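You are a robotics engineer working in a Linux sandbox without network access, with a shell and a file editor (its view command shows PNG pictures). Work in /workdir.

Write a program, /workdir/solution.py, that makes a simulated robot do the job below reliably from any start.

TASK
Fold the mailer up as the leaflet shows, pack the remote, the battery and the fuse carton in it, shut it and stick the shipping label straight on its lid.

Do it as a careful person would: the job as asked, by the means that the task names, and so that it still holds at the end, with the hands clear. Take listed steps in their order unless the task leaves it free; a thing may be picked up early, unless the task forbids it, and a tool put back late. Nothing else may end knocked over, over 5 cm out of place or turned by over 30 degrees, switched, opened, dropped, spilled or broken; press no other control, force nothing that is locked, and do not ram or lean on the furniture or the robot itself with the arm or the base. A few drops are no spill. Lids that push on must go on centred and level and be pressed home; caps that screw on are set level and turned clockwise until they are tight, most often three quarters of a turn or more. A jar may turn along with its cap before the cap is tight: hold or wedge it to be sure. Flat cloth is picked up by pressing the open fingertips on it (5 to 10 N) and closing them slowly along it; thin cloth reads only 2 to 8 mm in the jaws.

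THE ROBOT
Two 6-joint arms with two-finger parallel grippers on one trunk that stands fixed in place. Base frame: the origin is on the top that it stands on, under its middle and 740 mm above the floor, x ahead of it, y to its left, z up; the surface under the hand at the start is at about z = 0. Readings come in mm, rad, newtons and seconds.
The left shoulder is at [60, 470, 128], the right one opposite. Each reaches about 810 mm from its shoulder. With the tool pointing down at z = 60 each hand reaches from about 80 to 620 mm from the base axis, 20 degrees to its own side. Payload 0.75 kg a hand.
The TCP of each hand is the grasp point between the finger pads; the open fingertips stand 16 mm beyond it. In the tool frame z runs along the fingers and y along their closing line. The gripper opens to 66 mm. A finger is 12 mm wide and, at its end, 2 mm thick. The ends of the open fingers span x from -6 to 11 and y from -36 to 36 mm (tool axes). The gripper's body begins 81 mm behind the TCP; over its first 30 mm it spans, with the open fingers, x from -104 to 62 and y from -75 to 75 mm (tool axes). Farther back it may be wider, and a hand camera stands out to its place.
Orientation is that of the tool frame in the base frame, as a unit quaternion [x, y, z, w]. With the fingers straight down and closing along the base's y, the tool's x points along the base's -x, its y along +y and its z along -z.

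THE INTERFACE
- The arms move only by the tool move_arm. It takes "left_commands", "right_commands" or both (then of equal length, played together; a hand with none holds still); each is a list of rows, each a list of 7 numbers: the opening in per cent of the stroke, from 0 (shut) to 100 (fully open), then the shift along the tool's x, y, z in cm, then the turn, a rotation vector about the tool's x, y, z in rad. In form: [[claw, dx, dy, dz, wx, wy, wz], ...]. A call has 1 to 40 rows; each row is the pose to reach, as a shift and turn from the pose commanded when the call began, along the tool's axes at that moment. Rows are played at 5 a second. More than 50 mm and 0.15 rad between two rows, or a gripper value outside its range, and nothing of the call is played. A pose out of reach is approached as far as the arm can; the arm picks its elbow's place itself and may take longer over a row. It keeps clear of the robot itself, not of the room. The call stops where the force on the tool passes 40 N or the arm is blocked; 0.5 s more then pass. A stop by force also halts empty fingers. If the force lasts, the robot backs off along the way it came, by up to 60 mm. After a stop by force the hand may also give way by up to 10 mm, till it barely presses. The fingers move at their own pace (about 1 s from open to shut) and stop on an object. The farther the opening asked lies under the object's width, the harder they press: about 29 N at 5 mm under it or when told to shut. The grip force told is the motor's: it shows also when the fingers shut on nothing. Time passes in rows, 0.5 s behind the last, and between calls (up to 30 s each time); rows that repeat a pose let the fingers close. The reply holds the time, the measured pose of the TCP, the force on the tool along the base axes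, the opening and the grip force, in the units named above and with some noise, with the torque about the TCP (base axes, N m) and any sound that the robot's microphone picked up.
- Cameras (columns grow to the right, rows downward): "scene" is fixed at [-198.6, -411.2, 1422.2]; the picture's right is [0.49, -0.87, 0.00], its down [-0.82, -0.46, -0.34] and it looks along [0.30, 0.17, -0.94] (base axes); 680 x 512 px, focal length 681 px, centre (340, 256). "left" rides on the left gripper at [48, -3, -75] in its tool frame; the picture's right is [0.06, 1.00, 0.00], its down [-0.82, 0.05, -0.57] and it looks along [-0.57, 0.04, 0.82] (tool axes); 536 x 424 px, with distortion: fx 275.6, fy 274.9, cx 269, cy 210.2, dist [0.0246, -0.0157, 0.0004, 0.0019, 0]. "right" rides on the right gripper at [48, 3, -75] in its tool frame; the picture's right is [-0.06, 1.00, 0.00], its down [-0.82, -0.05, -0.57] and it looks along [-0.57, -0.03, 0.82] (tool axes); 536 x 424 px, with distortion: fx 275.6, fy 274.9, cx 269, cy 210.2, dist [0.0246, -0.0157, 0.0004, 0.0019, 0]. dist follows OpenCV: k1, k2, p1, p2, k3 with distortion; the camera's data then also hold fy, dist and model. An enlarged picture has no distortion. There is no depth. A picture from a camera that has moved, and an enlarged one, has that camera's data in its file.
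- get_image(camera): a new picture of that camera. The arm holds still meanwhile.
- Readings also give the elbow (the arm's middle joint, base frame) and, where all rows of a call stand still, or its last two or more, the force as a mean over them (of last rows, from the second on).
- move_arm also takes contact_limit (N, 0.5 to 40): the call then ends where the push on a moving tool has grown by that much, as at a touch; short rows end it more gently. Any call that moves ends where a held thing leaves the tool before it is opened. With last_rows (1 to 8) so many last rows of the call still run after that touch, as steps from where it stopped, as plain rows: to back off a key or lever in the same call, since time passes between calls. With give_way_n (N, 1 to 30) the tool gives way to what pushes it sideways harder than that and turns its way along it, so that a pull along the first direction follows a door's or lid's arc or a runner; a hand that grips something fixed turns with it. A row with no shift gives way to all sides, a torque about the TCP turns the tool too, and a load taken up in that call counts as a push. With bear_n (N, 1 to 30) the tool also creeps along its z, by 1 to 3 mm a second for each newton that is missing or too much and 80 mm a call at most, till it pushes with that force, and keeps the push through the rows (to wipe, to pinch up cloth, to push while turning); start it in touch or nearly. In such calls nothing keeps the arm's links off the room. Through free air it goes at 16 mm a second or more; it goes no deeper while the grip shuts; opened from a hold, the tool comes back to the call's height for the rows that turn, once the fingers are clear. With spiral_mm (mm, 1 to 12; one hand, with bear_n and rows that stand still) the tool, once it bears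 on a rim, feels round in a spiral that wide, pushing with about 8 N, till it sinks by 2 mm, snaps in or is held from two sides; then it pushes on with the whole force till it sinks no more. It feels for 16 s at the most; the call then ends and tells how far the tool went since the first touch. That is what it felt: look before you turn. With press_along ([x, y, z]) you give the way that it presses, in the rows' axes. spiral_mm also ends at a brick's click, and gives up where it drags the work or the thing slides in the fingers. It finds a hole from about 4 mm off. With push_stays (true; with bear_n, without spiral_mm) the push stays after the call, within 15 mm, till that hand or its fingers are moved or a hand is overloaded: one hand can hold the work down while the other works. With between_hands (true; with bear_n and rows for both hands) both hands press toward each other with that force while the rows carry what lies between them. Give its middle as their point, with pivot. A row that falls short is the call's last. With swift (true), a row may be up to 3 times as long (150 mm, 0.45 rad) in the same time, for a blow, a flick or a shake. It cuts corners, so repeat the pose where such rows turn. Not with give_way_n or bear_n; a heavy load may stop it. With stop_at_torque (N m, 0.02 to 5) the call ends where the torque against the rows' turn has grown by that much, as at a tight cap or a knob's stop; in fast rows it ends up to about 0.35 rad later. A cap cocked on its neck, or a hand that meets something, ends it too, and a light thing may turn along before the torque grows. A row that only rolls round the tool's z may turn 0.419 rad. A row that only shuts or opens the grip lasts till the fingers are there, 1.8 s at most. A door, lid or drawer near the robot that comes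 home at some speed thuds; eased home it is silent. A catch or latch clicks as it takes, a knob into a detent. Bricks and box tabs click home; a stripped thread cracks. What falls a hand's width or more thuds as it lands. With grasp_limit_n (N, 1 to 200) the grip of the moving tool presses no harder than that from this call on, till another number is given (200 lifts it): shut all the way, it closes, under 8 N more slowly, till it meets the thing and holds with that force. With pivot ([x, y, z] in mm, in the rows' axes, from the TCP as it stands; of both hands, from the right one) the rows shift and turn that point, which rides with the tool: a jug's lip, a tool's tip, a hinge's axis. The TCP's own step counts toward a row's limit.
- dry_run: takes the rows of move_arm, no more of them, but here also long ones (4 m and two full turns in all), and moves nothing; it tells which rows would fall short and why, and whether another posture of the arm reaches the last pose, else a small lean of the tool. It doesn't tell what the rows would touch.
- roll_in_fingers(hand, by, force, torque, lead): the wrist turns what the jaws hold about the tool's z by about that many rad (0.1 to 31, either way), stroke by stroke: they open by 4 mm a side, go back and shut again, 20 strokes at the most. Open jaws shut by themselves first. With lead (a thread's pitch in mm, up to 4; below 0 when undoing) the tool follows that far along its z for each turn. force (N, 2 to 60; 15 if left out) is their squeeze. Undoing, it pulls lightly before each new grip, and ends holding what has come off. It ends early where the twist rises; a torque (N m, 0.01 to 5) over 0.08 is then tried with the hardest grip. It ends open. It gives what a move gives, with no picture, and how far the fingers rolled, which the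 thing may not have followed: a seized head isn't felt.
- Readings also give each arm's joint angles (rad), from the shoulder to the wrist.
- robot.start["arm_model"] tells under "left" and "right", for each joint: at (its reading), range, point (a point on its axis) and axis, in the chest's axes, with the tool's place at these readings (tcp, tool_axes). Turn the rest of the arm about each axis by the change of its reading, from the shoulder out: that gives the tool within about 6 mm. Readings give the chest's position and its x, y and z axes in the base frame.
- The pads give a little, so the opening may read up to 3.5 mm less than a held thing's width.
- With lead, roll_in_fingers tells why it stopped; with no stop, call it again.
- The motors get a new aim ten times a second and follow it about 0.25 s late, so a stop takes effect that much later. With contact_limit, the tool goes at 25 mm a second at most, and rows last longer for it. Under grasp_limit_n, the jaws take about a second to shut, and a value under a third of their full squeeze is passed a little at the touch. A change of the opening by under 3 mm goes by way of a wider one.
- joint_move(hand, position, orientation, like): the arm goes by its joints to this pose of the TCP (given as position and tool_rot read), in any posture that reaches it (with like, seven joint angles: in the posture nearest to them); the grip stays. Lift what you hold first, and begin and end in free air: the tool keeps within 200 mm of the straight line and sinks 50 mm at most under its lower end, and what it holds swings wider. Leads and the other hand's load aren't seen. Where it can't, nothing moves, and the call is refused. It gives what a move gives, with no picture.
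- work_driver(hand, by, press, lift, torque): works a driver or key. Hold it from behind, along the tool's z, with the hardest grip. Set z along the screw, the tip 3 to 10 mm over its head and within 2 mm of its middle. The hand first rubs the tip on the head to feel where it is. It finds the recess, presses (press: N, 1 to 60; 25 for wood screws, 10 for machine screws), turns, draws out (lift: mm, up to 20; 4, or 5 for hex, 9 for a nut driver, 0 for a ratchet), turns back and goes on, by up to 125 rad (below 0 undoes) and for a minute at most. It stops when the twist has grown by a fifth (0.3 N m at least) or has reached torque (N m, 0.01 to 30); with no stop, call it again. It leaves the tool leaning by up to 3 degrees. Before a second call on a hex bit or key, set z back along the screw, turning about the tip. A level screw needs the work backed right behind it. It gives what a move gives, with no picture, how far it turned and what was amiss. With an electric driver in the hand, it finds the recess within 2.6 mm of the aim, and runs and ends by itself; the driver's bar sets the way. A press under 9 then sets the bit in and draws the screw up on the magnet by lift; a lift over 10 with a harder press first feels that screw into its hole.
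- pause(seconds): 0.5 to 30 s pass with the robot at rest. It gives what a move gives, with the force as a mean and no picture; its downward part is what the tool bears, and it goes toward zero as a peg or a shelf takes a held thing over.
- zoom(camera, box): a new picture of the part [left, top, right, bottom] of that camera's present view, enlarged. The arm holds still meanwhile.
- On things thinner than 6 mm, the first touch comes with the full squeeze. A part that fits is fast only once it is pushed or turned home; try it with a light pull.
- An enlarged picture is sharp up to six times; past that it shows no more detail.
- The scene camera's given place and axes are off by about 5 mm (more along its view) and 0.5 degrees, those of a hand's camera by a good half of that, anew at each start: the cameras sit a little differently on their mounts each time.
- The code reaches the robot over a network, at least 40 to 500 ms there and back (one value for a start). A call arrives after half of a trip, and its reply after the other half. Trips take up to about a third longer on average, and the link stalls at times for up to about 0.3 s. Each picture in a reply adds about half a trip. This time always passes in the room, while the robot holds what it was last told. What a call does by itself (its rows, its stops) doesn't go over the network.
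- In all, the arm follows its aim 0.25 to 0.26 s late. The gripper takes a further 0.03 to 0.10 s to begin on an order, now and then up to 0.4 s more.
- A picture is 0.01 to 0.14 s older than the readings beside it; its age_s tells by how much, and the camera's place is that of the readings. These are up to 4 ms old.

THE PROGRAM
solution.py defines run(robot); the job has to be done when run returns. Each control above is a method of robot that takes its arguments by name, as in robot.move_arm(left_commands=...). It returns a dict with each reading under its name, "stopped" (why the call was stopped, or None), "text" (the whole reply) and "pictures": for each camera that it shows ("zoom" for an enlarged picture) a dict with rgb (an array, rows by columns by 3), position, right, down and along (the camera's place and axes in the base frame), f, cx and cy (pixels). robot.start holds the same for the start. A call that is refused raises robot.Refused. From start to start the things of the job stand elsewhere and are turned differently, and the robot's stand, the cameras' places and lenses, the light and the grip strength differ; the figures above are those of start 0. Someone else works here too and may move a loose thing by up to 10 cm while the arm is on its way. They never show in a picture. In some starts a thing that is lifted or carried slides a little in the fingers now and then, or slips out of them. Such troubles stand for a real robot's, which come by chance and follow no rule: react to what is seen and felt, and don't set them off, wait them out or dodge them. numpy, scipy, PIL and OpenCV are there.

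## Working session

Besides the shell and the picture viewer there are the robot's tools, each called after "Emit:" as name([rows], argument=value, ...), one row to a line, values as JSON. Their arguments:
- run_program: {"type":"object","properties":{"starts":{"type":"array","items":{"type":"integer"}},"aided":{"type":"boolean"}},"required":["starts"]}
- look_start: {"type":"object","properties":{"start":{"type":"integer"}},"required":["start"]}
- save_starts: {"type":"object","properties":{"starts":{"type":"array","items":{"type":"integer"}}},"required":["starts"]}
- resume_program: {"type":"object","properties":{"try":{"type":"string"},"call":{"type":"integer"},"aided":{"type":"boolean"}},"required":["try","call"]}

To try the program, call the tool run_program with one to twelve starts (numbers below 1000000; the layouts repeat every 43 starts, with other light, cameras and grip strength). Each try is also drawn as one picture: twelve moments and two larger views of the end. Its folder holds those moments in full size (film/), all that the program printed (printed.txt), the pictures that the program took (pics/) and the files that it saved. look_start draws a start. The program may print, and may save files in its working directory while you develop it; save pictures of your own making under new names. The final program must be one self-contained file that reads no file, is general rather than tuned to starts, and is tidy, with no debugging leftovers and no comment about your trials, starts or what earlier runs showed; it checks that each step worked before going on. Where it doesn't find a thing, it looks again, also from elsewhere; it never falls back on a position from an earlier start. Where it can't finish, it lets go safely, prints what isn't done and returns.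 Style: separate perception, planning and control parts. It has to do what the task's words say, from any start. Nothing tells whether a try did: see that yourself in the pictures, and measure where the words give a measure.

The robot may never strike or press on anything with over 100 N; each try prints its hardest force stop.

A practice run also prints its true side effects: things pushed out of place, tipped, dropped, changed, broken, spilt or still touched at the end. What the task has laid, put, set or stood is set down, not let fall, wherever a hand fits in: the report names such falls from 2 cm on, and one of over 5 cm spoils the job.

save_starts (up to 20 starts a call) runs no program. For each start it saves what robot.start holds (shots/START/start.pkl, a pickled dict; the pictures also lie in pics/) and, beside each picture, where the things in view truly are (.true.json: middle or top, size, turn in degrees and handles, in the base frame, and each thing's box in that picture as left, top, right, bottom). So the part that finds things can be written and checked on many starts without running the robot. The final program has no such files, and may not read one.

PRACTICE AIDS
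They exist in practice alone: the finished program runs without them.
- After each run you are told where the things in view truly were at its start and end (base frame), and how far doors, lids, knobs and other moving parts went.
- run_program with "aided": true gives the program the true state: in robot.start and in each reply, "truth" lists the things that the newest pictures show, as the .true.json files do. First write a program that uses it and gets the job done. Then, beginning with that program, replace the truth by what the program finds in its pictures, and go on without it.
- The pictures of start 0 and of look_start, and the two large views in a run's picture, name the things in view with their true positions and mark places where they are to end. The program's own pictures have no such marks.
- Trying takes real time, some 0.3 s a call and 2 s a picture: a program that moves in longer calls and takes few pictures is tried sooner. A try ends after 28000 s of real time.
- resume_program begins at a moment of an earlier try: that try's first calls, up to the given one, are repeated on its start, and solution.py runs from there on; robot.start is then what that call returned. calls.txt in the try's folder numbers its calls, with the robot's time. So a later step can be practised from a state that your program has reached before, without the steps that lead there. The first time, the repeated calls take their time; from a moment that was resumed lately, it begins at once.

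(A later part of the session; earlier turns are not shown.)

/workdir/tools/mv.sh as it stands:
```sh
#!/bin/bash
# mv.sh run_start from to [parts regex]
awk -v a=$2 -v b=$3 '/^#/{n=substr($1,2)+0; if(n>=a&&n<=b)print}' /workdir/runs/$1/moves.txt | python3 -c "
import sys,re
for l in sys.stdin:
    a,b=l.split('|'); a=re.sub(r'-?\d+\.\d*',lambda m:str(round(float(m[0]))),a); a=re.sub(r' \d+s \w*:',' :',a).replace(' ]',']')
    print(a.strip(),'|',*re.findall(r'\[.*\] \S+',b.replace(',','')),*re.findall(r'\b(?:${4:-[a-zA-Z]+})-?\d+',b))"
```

```bash
cd /workdir && tools/mv.sh 033_start2 105 110 'F|feL'; tools/mv.sh 033_start2 129 133 'B|F|L|T|beL|wL'; echo; tools/mv.sh 033_start2 202 207 'B|F|oR|rR|iR';echo;  tools/mv.sh 033_start2 53 66 'xx'; tail -n 5 runs/033_start{0,39}/moves.txt | cut -c1-170 | grep -v END; grep -h raise_front runs/033_start{5,7,13,15,22}/moves.txt | grep -oE ' F(5|6|14)[0-9]' | tr -d '\n'
```

```text
#106 :876 r[49 5 43] e[-1 0 3] F[1 -3 6] w36 l[49 34 4] e[-1 2 2] F[-3 0 26] w0 | [299 58 2] -83 F142
#107 :878 r[49 -57 59] e[0 0 -3] F[-7 3 -1] w40 l[49 34 4] e[-1 2 2] F[-3 -1 26] w0 | [299 58 2] -83 F79
#108 :880 r[231 13 252] e[1 -2 2] F[-1 0 -2] w66 l[-231 16 251] e[-1 2 1] F[4 3 3] w66 | [299 57 2] -83
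#129 :916 l[-234 15 251] e[-4 0 1] F[3 3 1] w66 r[231 16 250] e[1 2 0] F[4 -6 -5] w66 | [300 57 2] -82 T-15 wL10

#202 :1002 r[86 1 104] e[2 2 -3] F[-6 5 0] w66 l[-188 -22 129] e[2 -2 -1] F[0 1 3] w0 | [312 55 2] -83 F78 B71 oR49 rR34 iR66
#203 :1004 l[-50 -5 101] e[0 0 1] F[-6 -3 -2] w0 | [312 55 2] -83 oR49 rR34 iR66
#204 :1005 l[-49 -4 15] e[1 1 1] F[2 1 3] w0 | [312 55 2] -83 F78 B71 oR49 rR34 iR66
#205 :1005 l[-50 -5 2] e[0 0 0] F[3 2 24] w0 | [312 55 2] -83 F78 B71 oR49 rR34 iR66
#206 :1006 r[41 -1 83] e[3 1 -3] F[0 1 4] w30 l[-50 -5 2] e[0 0 0] F[3 2 20] w0 | [312 55 2] -83 F78 B69 oR73 rR36 iR72
#207 :1009 r[84 -3 83] e[1 0 -7] F[-9 5 2] w66 l[-50 -5 2] e[0 0 0] F[3 3 21] w0 | [312 55 2] -83 F78 B68 oR26 rR33 iR66

#53 104s slide l[-175 83 127] e[-1 1 -3] F[0 0 3] w0 r[172 -80 132] e[-2 2 2] F[0 1 1] w0 | [338 -41 2] 22
#54 106s slide l[-172 84 16] e[2 2 0] F[0 -2 2] w0 r[174 -78 16] e[0 4 0] F[1 0 3] w0 | [338 -41 2] 22
#55 108s slide l[-155 67 -1] e[-2 3 -1] F[-4 14 10] w0 r[157 -69 -2] e[3 -5 -2] F[14 0 4] w0 | [338 -41 2] 22
#56 114s slide l[100 237 -1] e[-7 -3 0] F[-6 5 4] w0 r[-93 -23 2] e[3 1 2] F[-3 -5 4] w0 | [283 35 2] -68
#57 116s slide l[129 253 131] e[0 -2 1] F[0 -1 -3] w0 r[-119 -38 130] e[-1 0 0] F[0 0 -3] w0 | [279 29 2] -69
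#58 :1513 l[-225 42 253] e[1 -1 2] F[1 0 -4] w66 r[230 -15 251] e[0 -2 2] F[3 -6 -4] w66 | [279 29 2] -69
#61 126s slide l[-137 140 130] e[-1 -1 0] F[0 1 2] w0 r[135 140 135] e[-1 -2 5] F[4 -8 -2] w0 | [279 29 2] -69
#62 128s slide l[-136 141 16] e[0 0 0] F[1 1 2] w0 r[134 140 20] e[-2 -1 4] F[-1 2 2] w0 | [279 29 2] -69
#63 130s slide l[-108 134 -1] e[0 1 -1] F[-8 -1 3] w0 r[111 134 -2] e[3 1 -2] F[8 -7 4] w0 | [279 29 2] -69
#64 133s slide l[-91 182 0] e[3 -8 0] F[-9 -9 7] w0 r[109 133 -2] e[-6 -2 -2] F[-4 8 4] w0 | [296 56 2] -82
#65 135s slide l[-116 203 131] e[3 -1 1] F[0 0 -4] w0 r[144 137 125] e[0 0 -5] F[0 0 -4] w0 | [301 38 2] -81
#66 :1513 l[-225 43 253] e[1 0 3] F[1 2 -2] w66 r[231 -10 247] e[1 3 -3] F[-4 6 1] w66 | [301 38 2] -81
==> runs/033_start0/moves.txt <==
#47 103s slide l[113 132 -1] e[5.5 -1.3 -0.7] F[4 5 1] w0 r[-1 -125 0] e[-1.1 -1.5 0.4] F[4 -5 4] w0 | [290, -92, 2] 45 t0 
   >> 48 ['stopped in row 23 (right hand): the force on the tool passed its limit at 40 N (the readings are from after the stop); the commanded pose is now the m']
#48 108s slide l[200 -48 7] e[0. 0. 0.] F[-1 -13 6] w0 r[-61 41 1] e[0. 0. 0.] F[6 6 4] w0 | [300, -14, 2] -41 t0 B3 L-5 beR12 wR9
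#49 112s let_go:1467 l[200 -44 172] e[0.2 3.8 2.2] F[0 13 -4] w12 r[-61 36 169] e[0.1 -4.8 -1.1] F[1 0 -4] w12 | [314, -55, 2] -21 t0 

==> runs/033_start39/moves.txt <==
#48 86s slide l[109 258 15] e[1.3 -2.2 -1. ] F[-2 0 3] w0 r[-136 142 14] e[0.1 0.8 -2.1] F[1 0 3] w0 | [392, 59, 2] 98 t0 
   >> 49 ['stopped in row 7 (left hand): the force on the tool passed its limit at 40 N (the readings are from after the stop); the commanded pose is now the mea']
#49 88s slide l[106 256 1] e[0. 0. 0.] F[-3 -1 1] w0 r[-132 140 1] e[0. 0. 0.] F[6 -4 5] w0 | [392, 59, 2] 98 t0 
#50 92s let_go:1467 l[109 261 171] e[3.4 4.9 1. ] F[0 0 -4] w12 r[-134 143 170] e[-1.9 2.5 0.1] F[0 0 -4] w12 | [392, 59, 2] 98 t0 
 F54 F143 F55 F142 F51 F142 F143 F143
```

```bash
cd /workdir && wc -l src/* && ls tools exp && ls runs 2>/dev/null | tail -20; ls
```

```text
  249 src/10_geometry.py
  297 src/20_perception.py
    4 src/25_mailer.py
  292 src/30_planning.py
  310 src/33_steps.py
  165 src/36_handling.py
  174 src/40_control.py
  290 src/50_job.py
 1781 total
exp:
b0.py
b1.py
b2.py
b3.py
dev.py
dev2.py
e1.py
e10.py
e11.py
e2.py
e3.py
e4.py
e5.py
e6.py
e7.py
e8.py
e9.py
kin.py
lab0.py
lib0.py
m.py
vis0.py

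tools:
devtest.py
dry.py
dryall.sh
drysum.py
fitk.py
fitp.py
last.sh
layouts.py
lid.sh
mont.py
mv.sh
out.sh
rep.py
surv.py
028_start65
029_start65
030_start65
031_start65
032_start0
032_start13
032_start2
032_start22
032_start37
032_start39
032_start5
032_start7
033_start0
033_start13
033_start15
033_start2
033_start22
033_start39
033_start5
033_start7
__pycache__
exp
mk.sh
old
pics
runs
shots
solution.py
src
start0
state
tools
```

```bash
cd /workdir && cat src/10_geometry.py src/20_perception.py
```

```text
"""Folds a roll-end mailer, packs it, shuts it and labels it, with two arms."""
import re
from collections import Counter
from functools import partial
from itertools import product

import cv2
import numpy as np
from scipy.ndimage import map_coordinates
from scipy.optimize import least_squares
from scipy.spatial import ConvexHull
from scipy.spatial.transform import Rotation

# ======================================================================
# Geometry: rotations, the arms and the die line of the mailer
# ======================================================================
HANDS = ('left', 'right')
OTHER = {'left': 'right', 'right': 'left'}
SIDE = {'left': -1, 'right': 1}
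DEG = np.pi / 180


def vec(*values):
    return np.array(values, float)


UP = vec(0, 0, 1)


def unit(v):
    v = np.asarray(v, float)
    return v / np.linalg.norm(v)


def wrap(angle):
    return (angle + np.pi) % (2 * np.pi) - np.pi


def rot(v):
    return cv2.Rodrigues(np.array(v, float))[0]


def rot_vector(R):
    return Rotation.from_matrix(R).as_rotvec()


def rot_about(axis, angle):
    i, j = (axis + 1) % 3, (axis + 2) % 3
    R = np.zeros(np.shape(angle) + (3, 3))
    R[..., axis, axis] = 1
    R[..., i, i] = R[..., j, j] = np.cos(angle)
    R[..., j, i], R[..., i, j] = np.sin(angle), -np.sin(angle)
    return R


rot_x, rot_y, rot_z = (partial(rot_about, axis) for axis in range(3))


class Frame:
    """A place (mm) and three axes."""

    def __init__(self, p=(0, 0, 0), R=np.eye(3)):
        self.p, self.R = np.array(p, float), R

    def __matmul__(self, other):
        return Frame(self.p + self.R @ other.p, self.R @ other.R)

    def __call__(self, points):
        return np.asarray(points, float) @ self.R.T + self.p

    def local(self, points):
        return (np.asarray(points, float) - self.p) @ self.R

    def inverse(self):
        return Frame(-self.p @ self.R, self.R.T)

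    def shifted(self, by):
        return Frame(self.p + by, self.R)

    def toward(self, other, share):
        turn = rot_vector(self.R.T @ other.R)
        return Frame(self.p + (other.p - self.p) * share, self.R @ rot(turn * share))

    @property
    def yaw(self):
        return np.arctan2(self.R[1, 0], self.R[0, 0])


def on_table(x, y, yaw, z=0):
    return Frame((x, y, z), rot_z(yaw))


# ---- The arms. A hand's frame has the tool's axes and lies between the ends of the fingers.
SHOULDER = {'left': vec(60, 470, 128), 'right': vec(60, -470, 128)}
JOINT_SIGNS = {'left': vec(-1, 1, 1, -1, 1, -1), 'right': np.ones(6)}
UPPER_ARM, CRANK, FOREARM, WRIST_TO_TCP = 305.9, 0.1959, 300.0, 199.7
TIP = vec(3, 0, 16)
STROKE = 66.0


def forward(hand, q):
    """The TCP's frame for six joint angles."""
    waist = rot_z(q[0])
    forearm = waist @ rot_y(q[1] + q[2])
    wrist = SHOULDER[hand] + waist @ rot_y(q[1] + CRANK)[:, 2] * UPPER_ARM + forearm[:, 2] * FOREARM
    R = forearm @ rot_z(q[3]) @ rot_y(q[4]) @ rot_z(q[5])
    return Frame(wrist + R[:, 2] * WRIST_TO_TCP, R)


def inverse(hand, tcp):
    """The joint angles, elbow up, for one or many frames of the TCP."""
    x, y, z = np.moveaxis(tcp.p - tcp.R[..., 2] * WRIST_TO_TCP - SHOULDER[hand], -1, 0)
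    waist, out = np.arctan2(y, x), np.hypot(x, y)
    bend = np.arccos(np.clip((out ** 2 + z ** 2 - UPPER_ARM ** 2 - FOREARM ** 2) / (2 * UPPER_ARM * FOREARM), -1, 1))
    lean = np.arctan2(out, z) - np.arctan2(FOREARM * np.sin(bend), UPPER_ARM + FOREARM * np.cos(bend))
    M = rot_y(-lean - bend) @ rot_z(-waist) @ tcp.R
    return np.stack([waist, lean - CRANK, bend + CRANK, np.arctan2(M[..., 1, 2], M[..., 0, 2]),
                     np.arccos(np.clip(M[..., 2, 2], -1, 1)), np.arctan2(M[..., 2, 1], -M[..., 2, 0])], -1)


def corners(xs, ys, zs):
    return np.array(list(product(xs, ys, zs)), float)


def wire(points, step=16):
    """Points along the edges of the convex body that these span."""
    hull = ConvexHull(points)
    edges = {tuple(sorted(pair)) for face in hull.simplices for pair in zip(face, np.roll(face, 1))}
    lines = [np.linspace(a, b, int(np.linalg.norm(b - a) / step) + 2) for a, b in hull.points[list(edges), :]]
    return np.unique(np.concatenate(lines).round(2), axis=0)


FINGER = np.concatenate([corners((-5, 5), (0, 1.5), [0]), corners((-25, 20), (6, 27), [-55]),
                         corners((-31, 25), (8, 27), [-69]), corners((-21, 15), (10, 27), [-90])])
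GRIPPER = [corners((-21, 15), (-75, 75), (-114, -90)), corners((-33, 33), (-33, 33), (-235, -114)),
           corners((15, 59), (-23, 23), (-130, -85)),
           np.r_[corners([-107], (-24, 24), (-155, -115)), corners([-30], (-45, 45), (-150, -115))]]
FINGER_WIRE, GRIPPER_WIRE = wire(FINGER, 25), np.concatenate([wire(part, 40) for part in GRIPPER])


def both_fingers(points, opening):
    return [(points + (0, opening / 2, 0)) * (1, s, 1) for s in (1, -1)]


# ---- The loose things. An item's frame lies on the table, with x along its short side.
ITEMS = {'remote': vec(48, 100, 16), 'battery': vec(40, 66, 16), 'fuse carton': vec(42, 60, 16)}
LABEL, FEEDER = vec(58, 80, 0), vec(120, 118, 75)
FEEDER_LIP = -16.5  # along the label's y; beyond it the label hangs free


def rectangle(size, z=0):
    return np.array([(x * size[0] / 2, y * size[1] / 2, z) for x, y in ((-1, -1), (1, -1), (1, 1), (-1, 1))])


def feeder_outline(label):
    return label(rectangle(FEEDER) + (0, FEEDER_LIP + FEEDER[1] / 2, 0))


def along_edges(outline, step, shortest=9):
    """Points spread along a closed outline, and the outline's direction at each."""
    points, directions = [], []
    for a, b in zip(outline, np.roll(outline, -1, 0)):
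        length = np.linalg.norm(b - a)
        if length >= shortest:
            count = max(1, int(length / step))
            points += [a + (b - a) * (i + 0.5) / count for i in range(count)]
            directions += [(b - a) / length] * count
    return np.array(points), np.array(directions)


# ---- The mailer. Its frame lies on the table under the floor's middle: u to its right, v toward the lid.
CARD = 3.0


def both_halves(half):
    return half + [(-u, v) for u, v in reversed(half) if u]


def die_line():
    """Each panel as (parent, point on its crease, the crease's axis, outline), all as it lies flat."""
    notch = [(0, -119), (5.5, -120.5), (9.5, -124.5), (11, -130)]
    panels = {
        'floor': (None, (0, 0), (1, 0), both_halves([(98.3, -59), (98.3, 59)])),
        'front': ('floor', (0, -59), (-1, 0), both_halves(notch + [(95, -130), (95, -59)])),
        'back': ('floor', (0, 59), (1, 0), both_halves([(95, 59), (95, 130)])),
        'lid': ('back', (0, 130), (1, 0), both_halves([(87.2, 130), (87.2, 244.5)])),
        'tuck': ('lid', (0, 244.5), (1, 0),
                 both_halves([(82.2, 244.5), (82.3, 286), (81, 294.8), (76.2, 302.4), (69, 307.5), (60, 309.3)])),
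    }
    ear = [(95, 62.6), (145.8, 62.6), (149.6, 66.5), (149.6, 112), (124.8, 125.7), (95, 127.6)]
    wing = [(87.2, 133), (97, 134.3), (107, 138.2), (117.3, 144.7), (128.4, 154.7), (138.7, 166.8),
            (148.7, 181.4), (148.7, 216), (87.2, 238.2)]
    for s in (1, -1):
        for name, parent, u, outline in (
                ('outer', 'floor', 98.3, [(98.3, -60.3), (169.4, -60.3), (169.4, 60.3), (98.3, 60.3)]),
                ('rim', ('outer', s), 169.4, [(169.4, -55.9), (176.2, -55.9), (176.2, 55.9), (169.4, 55.9)]),
                ('inner', ('rim', s), 176.2, [(176.2, -55.9), (244.8, -53), (244.8, 53), (176.2, 55.9)]),
                ('back ear', 'back', 95, ear),
                ('front ear', 'front', 95, [(a, -b) for a, b in reversed(ear)]),
                ('wing', 'lid', 87.2, wing)):
            panels[name, s] = (parent, (s * u, 0), (0, -s), [(s * a, b) for a, b in outline[::s]])
    return panels


PANELS = die_line()
BLANK = np.array(both_halves([
    (0, -119), (5.5, -120.5), (9.5, -124.5), (11, -130), (95, -130), (95, -127.6), (124.8, -125.7), (149.6, -112),
    (149.6, -66.5), (145.8, -62.6), (145.8, -60.3), (169.4, -60.3), (170, -55.9), (244.8, -53), (244.8, -42.8),
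    (247.9, -40.4), (247.9, -21.8), (244.8, -19.3), (244.8, 19.3), (247.9, 21.8), (247.9, 40.4), (244.8, 42.8),
    (244.8, 53), (170, 55.9), (169.4, 60.3), (145.8, 60.3), (145.8, 62.6), (149.6, 66.5), (149.6, 112),
    (124.8, 125.7), (95, 127.6), (97, 134.3), (107, 138.2), (117.3, 144.7), (128.4, 154.7), (138.7, 166.8),
    (148.7, 181.4), (148.7, 216), (87.2, 238.2), (87.2, 244.5), (82.2, 244.5), (82.3, 286), (81, 294.8),
    (76.2, 302.4), (69, 307.5), (60, 309.3)]))


PANEL_RIMS = {name: along_edges(np.array([(u, v, CARD / 2) for u, v in panel[3]]), 10, 4)[0]
              for name, panel in PANELS.items()}


def crease(name, angle):
    _, point, axis, _ = PANELS[name]
    R, p = rot(vec(*axis, 0) * angle * DEG), vec(*point, CARD / 2)
    return Frame(p - R @ p, R)


def panel_frame(name, angles):
    """What carries a panel from where it lies flat to where the creases' angles (degrees) put it."""
    return panel_frame(PANELS[name][0], angles) @ crease(name, angles.get(name, 0)) if name else Frame()


class Mailer:
    """Where the mailer stands, how far its creases are folded, and the steps that a picture can't vouch for."""

    def __init__(self, frame, angles=(), done=()):
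        self.frame, self.angles, self.done = frame, {**dict.fromkeys(PANELS, 0.0), **dict(angles)}, set(done)

    def changed(self, frame=None, angles=(), done=()):
        return Mailer(frame or self.frame, {**self.angles, **dict(angles)}, self.done | set(done))

    def points(self):
        """Points on the rims of all panels, in the mailer's own frame."""
        return np.concatenate([panel_frame(name, self.angles)(rim) for name, rim in PANEL_RIMS.items()])


def as_seen_by(hand, angles):
    """The angles, named so that side 1 is this hand's side."""
    return {(name if isinstance(name, str) else (name[0], name[1] * SIDE[hand])): angle for name, angle in angles.items()}


# ======================================================================
# Perception: pictures, outlines and the true places of cameras and hands
# ======================================================================
TABLE_COLOUR = vec(79, 100, 77)
MAP_CORNER, MAP_SHAPE, MAP_STEP = vec(-200, -760), (380, 260), 4


class View:
    """A picture, balanced on the table's colour, with its lens and the frame (right, down, along) it was taken from."""

    def __init__(self, picture, frame=None):
        self.focal = vec(picture['f'], picture.get('fy', picture['f']))
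        self.centre = vec(picture['cx'], picture['cy']) - 0.5
        self.dist = picture.get('dist')
        U, _, V = np.linalg.svd(np.c_[picture['right'], picture['down'], picture['along']])
        self.frame = frame or Frame(picture['position'], U @ V)
        self.rgb = cv2.GaussianBlur(picture['rgb'].astype('f4'), (0, 0), 0.7)
        red, green, blue = np.moveaxis(self.rgb, -1, 0)
        greenish = (green > 1.08 * red + 1) & (green > blue) & (green > 30)
        if greenish.mean() > 0.02:
            self.rgb *= TABLE_COLOUR / np.median(self.rgb[greenish][::7], 0)
        self.brightness, self.redness, self.greenness = (red + green + blue) / 3, red - green, green - np.maximum(red, blue)
        self.hue, self.warmth = self.redness / (red + green + 10), (green - blue) / (green + blue + 10)
        self.table = self.greenness > 0.08 * green + 2
        self.card = (self.hue > 0.05) & (self.warmth > 0.06) & (self.warmth < 0.36)
        self.free = np.ones(self.table.shape, 'u1')

    def project(self, points, frame=None):
        X = (frame or self.frame).local(points)
        depth = np.maximum(X[..., 2], 1)
        x, y = X[..., 0] / depth, X[..., 1] / depth
        if self.dist is not None:
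            k1, k2, p1, p2, _ = self.dist
            r = np.minimum(x * x + y * y, 2)
            gain, near = 1 + k1 * r + k2 * r * r, r < 2
            x, y = (x * gain + near * (2 * p1 * x * y + p2 * (r + 2 * x * x)),
                    y * gain + near * (p1 * (r + 2 * y * y) + 2 * p2 * x * y))
        return np.stack([x, y], -1) * self.focal + self.centre

    def hide(self, body):
        """Marks what a convex body covers as not to be seen."""
        hull = cv2.convexHull(self.project(body).astype('i4'))
        cv2.fillConvexPoly(self.free, hull, 0)
        cv2.polylines(self.free, [hull], True, 0, 12)

    def sample(self, image, at):
        """The image's values at rows of places; NaN where these are hidden or out of view."""
        at = np.clip(at, -9, 9999).astype('f4')
        return cv2.remap(np.where(self.free, image, np.nan).astype('f4'), at[..., 0], at[..., 1], cv2.INTER_LINEAR, borderValue=np.nan)

    def from_above(self, mask, grid):
        """Where a grid of places shows in the mask; places seen at a grazing angle don't count."""
        return (self.sample(mask, self.project(grid)) > 0.5) & (self.steepness(grid) > 0.29)

    def steepness(self, points):
        ray = self.frame.p - points
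        return ray[..., 2] / np.linalg.norm(ray, axis=-1)

    def colour_of(self, name):
        if name == 'remote':
            return (self.warmth > 0.38) & (self.hue > 0) & (self.brightness > 45)
        if name == 'fuse carton':
            return (self.warmth < -0.1) & (self.hue < -0.12)
        if name == 'label':
            return (self.brightness > 135) & (np.abs(self.hue) < 0.06) & (np.abs(self.warmth) < 0.09)
        return (self.brightness < 62) & (np.abs(self.hue) < 0.1) & (np.abs(self.warmth) < 0.14) & ~self.table


def map_cells(points):
    return (np.asarray(points)[..., :2] - MAP_CORNER) / MAP_STEP


def map_grid(z):
    row, column = np.indices(MAP_SHAPE)
    return np.stack([column * MAP_STEP + MAP_CORNER[0], row * MAP_STEP + MAP_CORNER[1], np.full(MAP_SHAPE, z)], -1)


def map_area(points, margin=0):
    """The map's cells within a margin of a polygon."""
    area, outline = np.zeros(MAP_SHAPE, 'u1'), [map_cells(points).round().astype('i4')]
    cv2.fillPoly(area, outline, 1)
    return cv2.polylines(area, outline, True, 1, 1 + 2 * margin // MAP_STEP) > 0


def map_discs(centres, radius):
    area = np.zeros(MAP_SHAPE, 'u1')
    for centre in np.unique(map_cells(centres).round().astype(int), axis=0).tolist():
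        cv2.circle(area, centre, radius // MAP_STEP, 1, -1)
    return area > 0


def clear_table(views):
    grid = map_grid(0)
    return np.any([view.from_above(view.table, grid) for view in views], 0)


def search(score, grid, outline, yaws):
    """The frame in which an outline best has high scores within it and low ones around, and how well, up to 1."""
    step = grid[0, 1, 0] - grid[0, 0, 0]
    half, best = int(np.linalg.norm(outline, axis=1).max() / step) + 4, (-np.inf,)
    for yaw in yaws * DEG:
        shape = np.zeros((2 * half + 1, 2 * half + 1), 'f4')
        cv2.fillPoly(shape, [np.round((outline[:, :2] @ rot_z(yaw)[:2, :2].T / step + half) * 16).astype('i4')], 1, shift=4)
        pattern = 2 * shape - cv2.dilate(shape, cv2.getStructuringElement(cv2.MORPH_ELLIPSE, (7, 7)))
        match = cv2.filter2D(score.astype('f4'), -1, pattern / np.abs(pattern).sum(), borderType=cv2.BORDER_CONSTANT)
        x, y, z = grid[np.unravel_index(match.argmax(), match.shape)]
        best = max(best, (match.max(), x, y, yaw, z))
    return on_table(*best[1:]), best[0]


def search_blank(view):
    grid = map_grid(0)[::2, ::2]
    return search(1.0 * view.from_above(view.card, grid) - view.from_above(view.table, grid), grid, BLANK, np.arange(0, 360, 4))


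def search_thing(views, name):
    """An item's or the label's rough frame, or None."""
    size, grid = (LABEL, map_grid(FEEDER[2])) if name == 'label' else (ITEMS[name], map_grid(ITEMS[name][2] - 3))
    hits, misses = 0, 9 * map_discs([np.zeros(3)], 48)
    for view in views:
        weight = view.steepness(grid) ** 4 * ~map_discs(list(SHOULDER.values()), 104)
        hits += weight * view.from_above(view.colour_of(name), grid)
        misses = misses + weight * view.from_above(view.table | view.card | (view.colour_of('feeder') & (name == 'label')), grid)
    filled = cv2.morphologyEx((hits > misses * (2 if name == 'battery' else 0.6)).astype('u1'), cv2.MORPH_CLOSE,
                              cv2.getStructuringElement(cv2.MORPH_ELLIPSE, (5, 5) if name == 'battery' else (9, 9)))
    frame, match = search(np.where(filled, 1, -1.0 * (misses > 0)), grid, rectangle(size - 3), np.arange(0, 180, 5))
    if match < 0.6:
        return None
    if name != 'label':
        return on_table(*frame.p[:2], frame.yaw)
    bare = np.any([view.from_above(view.table, grid) for view in views], 0)
    return min((frame, frame @ on_table(0, 0, np.pi)), key=lambda turned: bare[map_area(feeder_outline(turned))].mean())


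def edge_normals(view, points, directions, outward, frame=None):
    """Where edge points show in the picture, and the edge's outward normal there."""
    at = view.project(points, frame)
    t = view.project(points + directions, frame) - at
    normal = np.c_[t[:, 1], -t[:, 0]] / np.maximum(np.linalg.norm(t, axis=1), 1e-9)[:, None]
    return at, normal * np.sign(((view.project(points + outward, frame) - at) * normal).sum(1))[:, None]


def peaks(strength, offsets):
    """Each row's highest value and its place, found between the samples."""
    i = np.clip(strength.argmax(1), 1, len(offsets) - 2)
    a, b, c = (strength[np.arange(len(i)), i + k] for k in (-1, 0, 1))
    fine = np.clip((c - a) / np.maximum(2 * (2 * b - a - c), 1e-6), -0.5, 0.5)
    return b, offsets[i] + fine * (offsets[1] - offsets[0])


class Slab:
    """A flat thing's outline and thickness, and what in a view is above zero on it and below zero around it."""

    def __init__(self, outline, thickness, contrast, step):
        self.points, self.directions = along_edges(outline, step)
        self.thickness, self.contrast = thickness, contrast

    def edges(self, view, frame, reach, camera=None):
        """Points of the silhouette, where an edge shows near each, and that edge's normal."""
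        points, directions, up = frame(self.points), self.directions @ frame.R.T, frame.R[:, 2]
        outward = np.cross(directions, up)
        points += np.outer((((camera or view.frame).p - points) * outward).sum(1) < 0, up * self.thickness)
        at, normal = edge_normals(view, points, directions, outward, camera)
        offsets = np.arange(-reach - 3, reach + 3.1, 0.5)
        level = view.sample(self.contrast(view), at[:, None] + offsets[None, :, None] * normal[:, None])
        drop = np.where((level[:, :-12] > 3) & (level[:, 12:] < -3), level[:, 5:-7] - level[:, 7:-5], 0)
        strength, offset = peaks(np.nan_to_num(drop), offsets[6:-6])
        found = strength > 2
        return points[found], (at + offset[:, None] * normal)[found], normal[found]

    def fit(self, view, frame, reaches):
        """Moves the frame in its plane till the outline lies on the picture's edges. None if too little of it does."""
        def moved(x):
            return frame @ on_table(x[0], x[1], x[2] / 100)

        def misfit(x):
            return ((view.project(moved(x)(frame.local(points))) - seen) * normal).sum(1)

        for reach in reaches:
            points, seen, normal = self.edges(view, frame, reach)
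            if len(points) < 20:
                return None
            fit = least_squares(misfit, np.zeros(3), loss='cauchy', f_scale=reach / 5)
            frame = moved(fit.x)
        return frame if (np.abs(fit.fun) < 2.5).sum() > 0.4 * len(self.points) else None


SLABS = {name: Slab(rectangle(size), size[2], lambda view: 7 - view.greenness, 2) for name, size in ITEMS.items()}
SLABS['blank'] = Slab(np.c_[BLANK, np.zeros(len(BLANK))], CARD, lambda view: view.redness, 5)
SLABS['label'] = Slab(rectangle(LABEL), 0, lambda view: cv2.morphologyEx(view.rgb[..., 2].copy(), cv2.MORPH_CLOSE, np.ones((5, 5))) - 115, 2)


def find_blank(view):
    frame, match = search_blank(view)
    return SLABS['blank'].fit(view, frame, (8, 4, 3)) if match > 0.35 else None


def find_thing(view, name):
    rough = search_thing([view], name)
    return rough and SLABS[name].fit(view, rough, (14, 7, 4))


def locate_camera(view, mailer, trust=0.02):
    """The camera's true frame, from the flat mailer's outline, and the weights of that frame's errors."""
    def moved(x):
        return Frame(view.frame.p + x[:3], rot(x[3:] / 300) @ view.frame.R)

    def misfit(x):
        return np.r_[((view.project(points, moved(x)) - seen) * normal).sum(1), x * trust]

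    x = np.zeros(6)
    for reach in (40, 25, 15, 8, 4, 3):
        points, seen, normal = SLABS['blank'].edges(view, mailer, reach, moved(x))
        if len(points) < 60:
            return None
        fit = least_squares(misfit, x, loss='cauchy', f_scale=max(reach / 6, 0.6), x_scale=10, max_nfev=12)
        x = fit.x
    if np.median(np.abs(fit.fun)) > 0.6:
        return None
    spread = np.linalg.inv(fit.jac.T @ fit.jac) + np.eye(6) * 0.3 ** 2
    return moved(x), np.linalg.cholesky(np.linalg.inv(spread)).T


def finger_outline(opening):
    """The edges of both fingers that the hand's camera sees against the ground, in the hand's frame."""
    points, directions, outward = [], [], []
    for s in (1, -1):
        for start, ahead, out, steps in (((-5, 0, 0), (1, 0, 0), (0, -1, 1), np.arange(2, 8.1, 0.5)),
                                         ((-5, 0, 0), (-0.36, 0.114, -1), (-1, -1, 0), np.arange(2, 25, 2)),
                                         ((5, 1.5, 0), (0.27, 0.45, -1), (1, 0, 0), np.arange(2, 25, 2))):
            mirror = vec(1, s, 1)
            points += [(vec(*start) + (0, opening / 2, 0) + vec(*ahead) * k) * mirror for k in steps]
            directions += [vec(*ahead) * mirror] * len(steps)
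            outward += [vec(*out) * mirror] * len(steps)
    return np.array(points), np.array(directions), np.array(outward)


def fit_mount(views, mount, opening):
    """The camera's frame in its hand's frame, from where the dark fingers show."""
    brightest = np.log(np.max([view.rgb[..., :2].sum(-1) for view in views], 0) + 30)
    points, directions, outward = finger_outline(opening)
    for reach in (28, 14, 6, 3):
        at, normal = edge_normals(views[0], points, directions, outward, mount)
        offsets = np.arange(-reach - 1, reach + 1.1, 0.5)
        level = views[0].sample(brightest if reach > 6 else np.exp(brightest), at[:, None] + offsets[None, :, None] * normal[:, None])
        _, offset = peaks(np.nan_to_num(level[:, 4:] - level[:, :-4]), offsets[2:-2])

        def misfit(x):
            return ((views[0].project(points, mount.shifted(x)) - at) * normal).sum(1) - offset

        mount = mount.shifted(least_squares(misfit, np.zeros(3), loss='soft_l1', f_scale=reach / 6).x)
    return mount


class ArmModel:
    """Where a hand truly is for the angles that its motors read."""
    SPREAD = vec(15, 15, 15, 50, 40, 50, 6, 6, 6, 5, 5, 3, 5, 5, 5, 5)

    def __init__(self, hand, errors=np.zeros(16)):
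        self.hand, self.errors = hand, errors
        tilt = rot(vec(*errors[9:11], 0) / 1000)
        self.stand = Frame(errors[6:9] + SHOULDER[hand] - tilt @ SHOULDER[hand], tilt)
        self.camera_turn = Frame(R=rot(errors[13:16] / 1000))

    def offsets(self, q):
        out = UPPER_ARM * np.sin(q[1] + CRANK) + FOREARM * np.sin(q[1] + q[2])
        sag = vec(0, self.errors[11] * (out - 400) / 100, 0, 0, self.errors[12] * np.sin(q[1] + q[2] + q[4]), 0)
        return (self.errors[:6] + sag) / 1000

    def frame(self, q):
        return self.stand @ forward(self.hand, q + self.offsets(q)) @ Frame(TIP)

    def angles(self, frame):
        q = inverse(self.hand, self.stand.inverse() @ frame @ Frame(-TIP))
        return q - self.offsets(q - self.offsets(q))


def fit_arms(rounds, mounts):
    """Both arms' errors, and the mailer's shift in the last round, that explain where the cameras were found to be."""
    def unpack(x):
        shifts = [on_table(dx, dy, turn / 1000) for dx, dy, turn in x[32:].reshape(-1, 3)]
        return {'left': ArmModel('left', x[:16]), 'right': ArmModel('right', x[16:32])}, shifts

    def misfit(x):
        models, shifts = unpack(x)
        rows = [x / np.r_[ArmModel.SPREAD, ArmModel.SPREAD, [25] * 3 * len(rounds)]]
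        for sightings, shift in zip(rounds, shifts):
            for hand, q, found, weights in sightings:
                expected, found = models[hand].frame(q) @ models[hand].camera_turn @ mounts[hand], shift @ found
                rows.append(weights @ np.r_[expected.p - found.p, 300 * cv2.Rodrigues(expected.R @ found.R.T)[0].ravel()])
        return np.concatenate(rows)

    fit = least_squares(misfit, np.zeros(32 + 3 * len(rounds)), max_nfev=6, x_scale=100)
    models, shifts = unpack(least_squares(misfit, fit.x, loss='soft_l1', f_scale=3, max_nfev=4).x)
    return models, shifts[-1]
```

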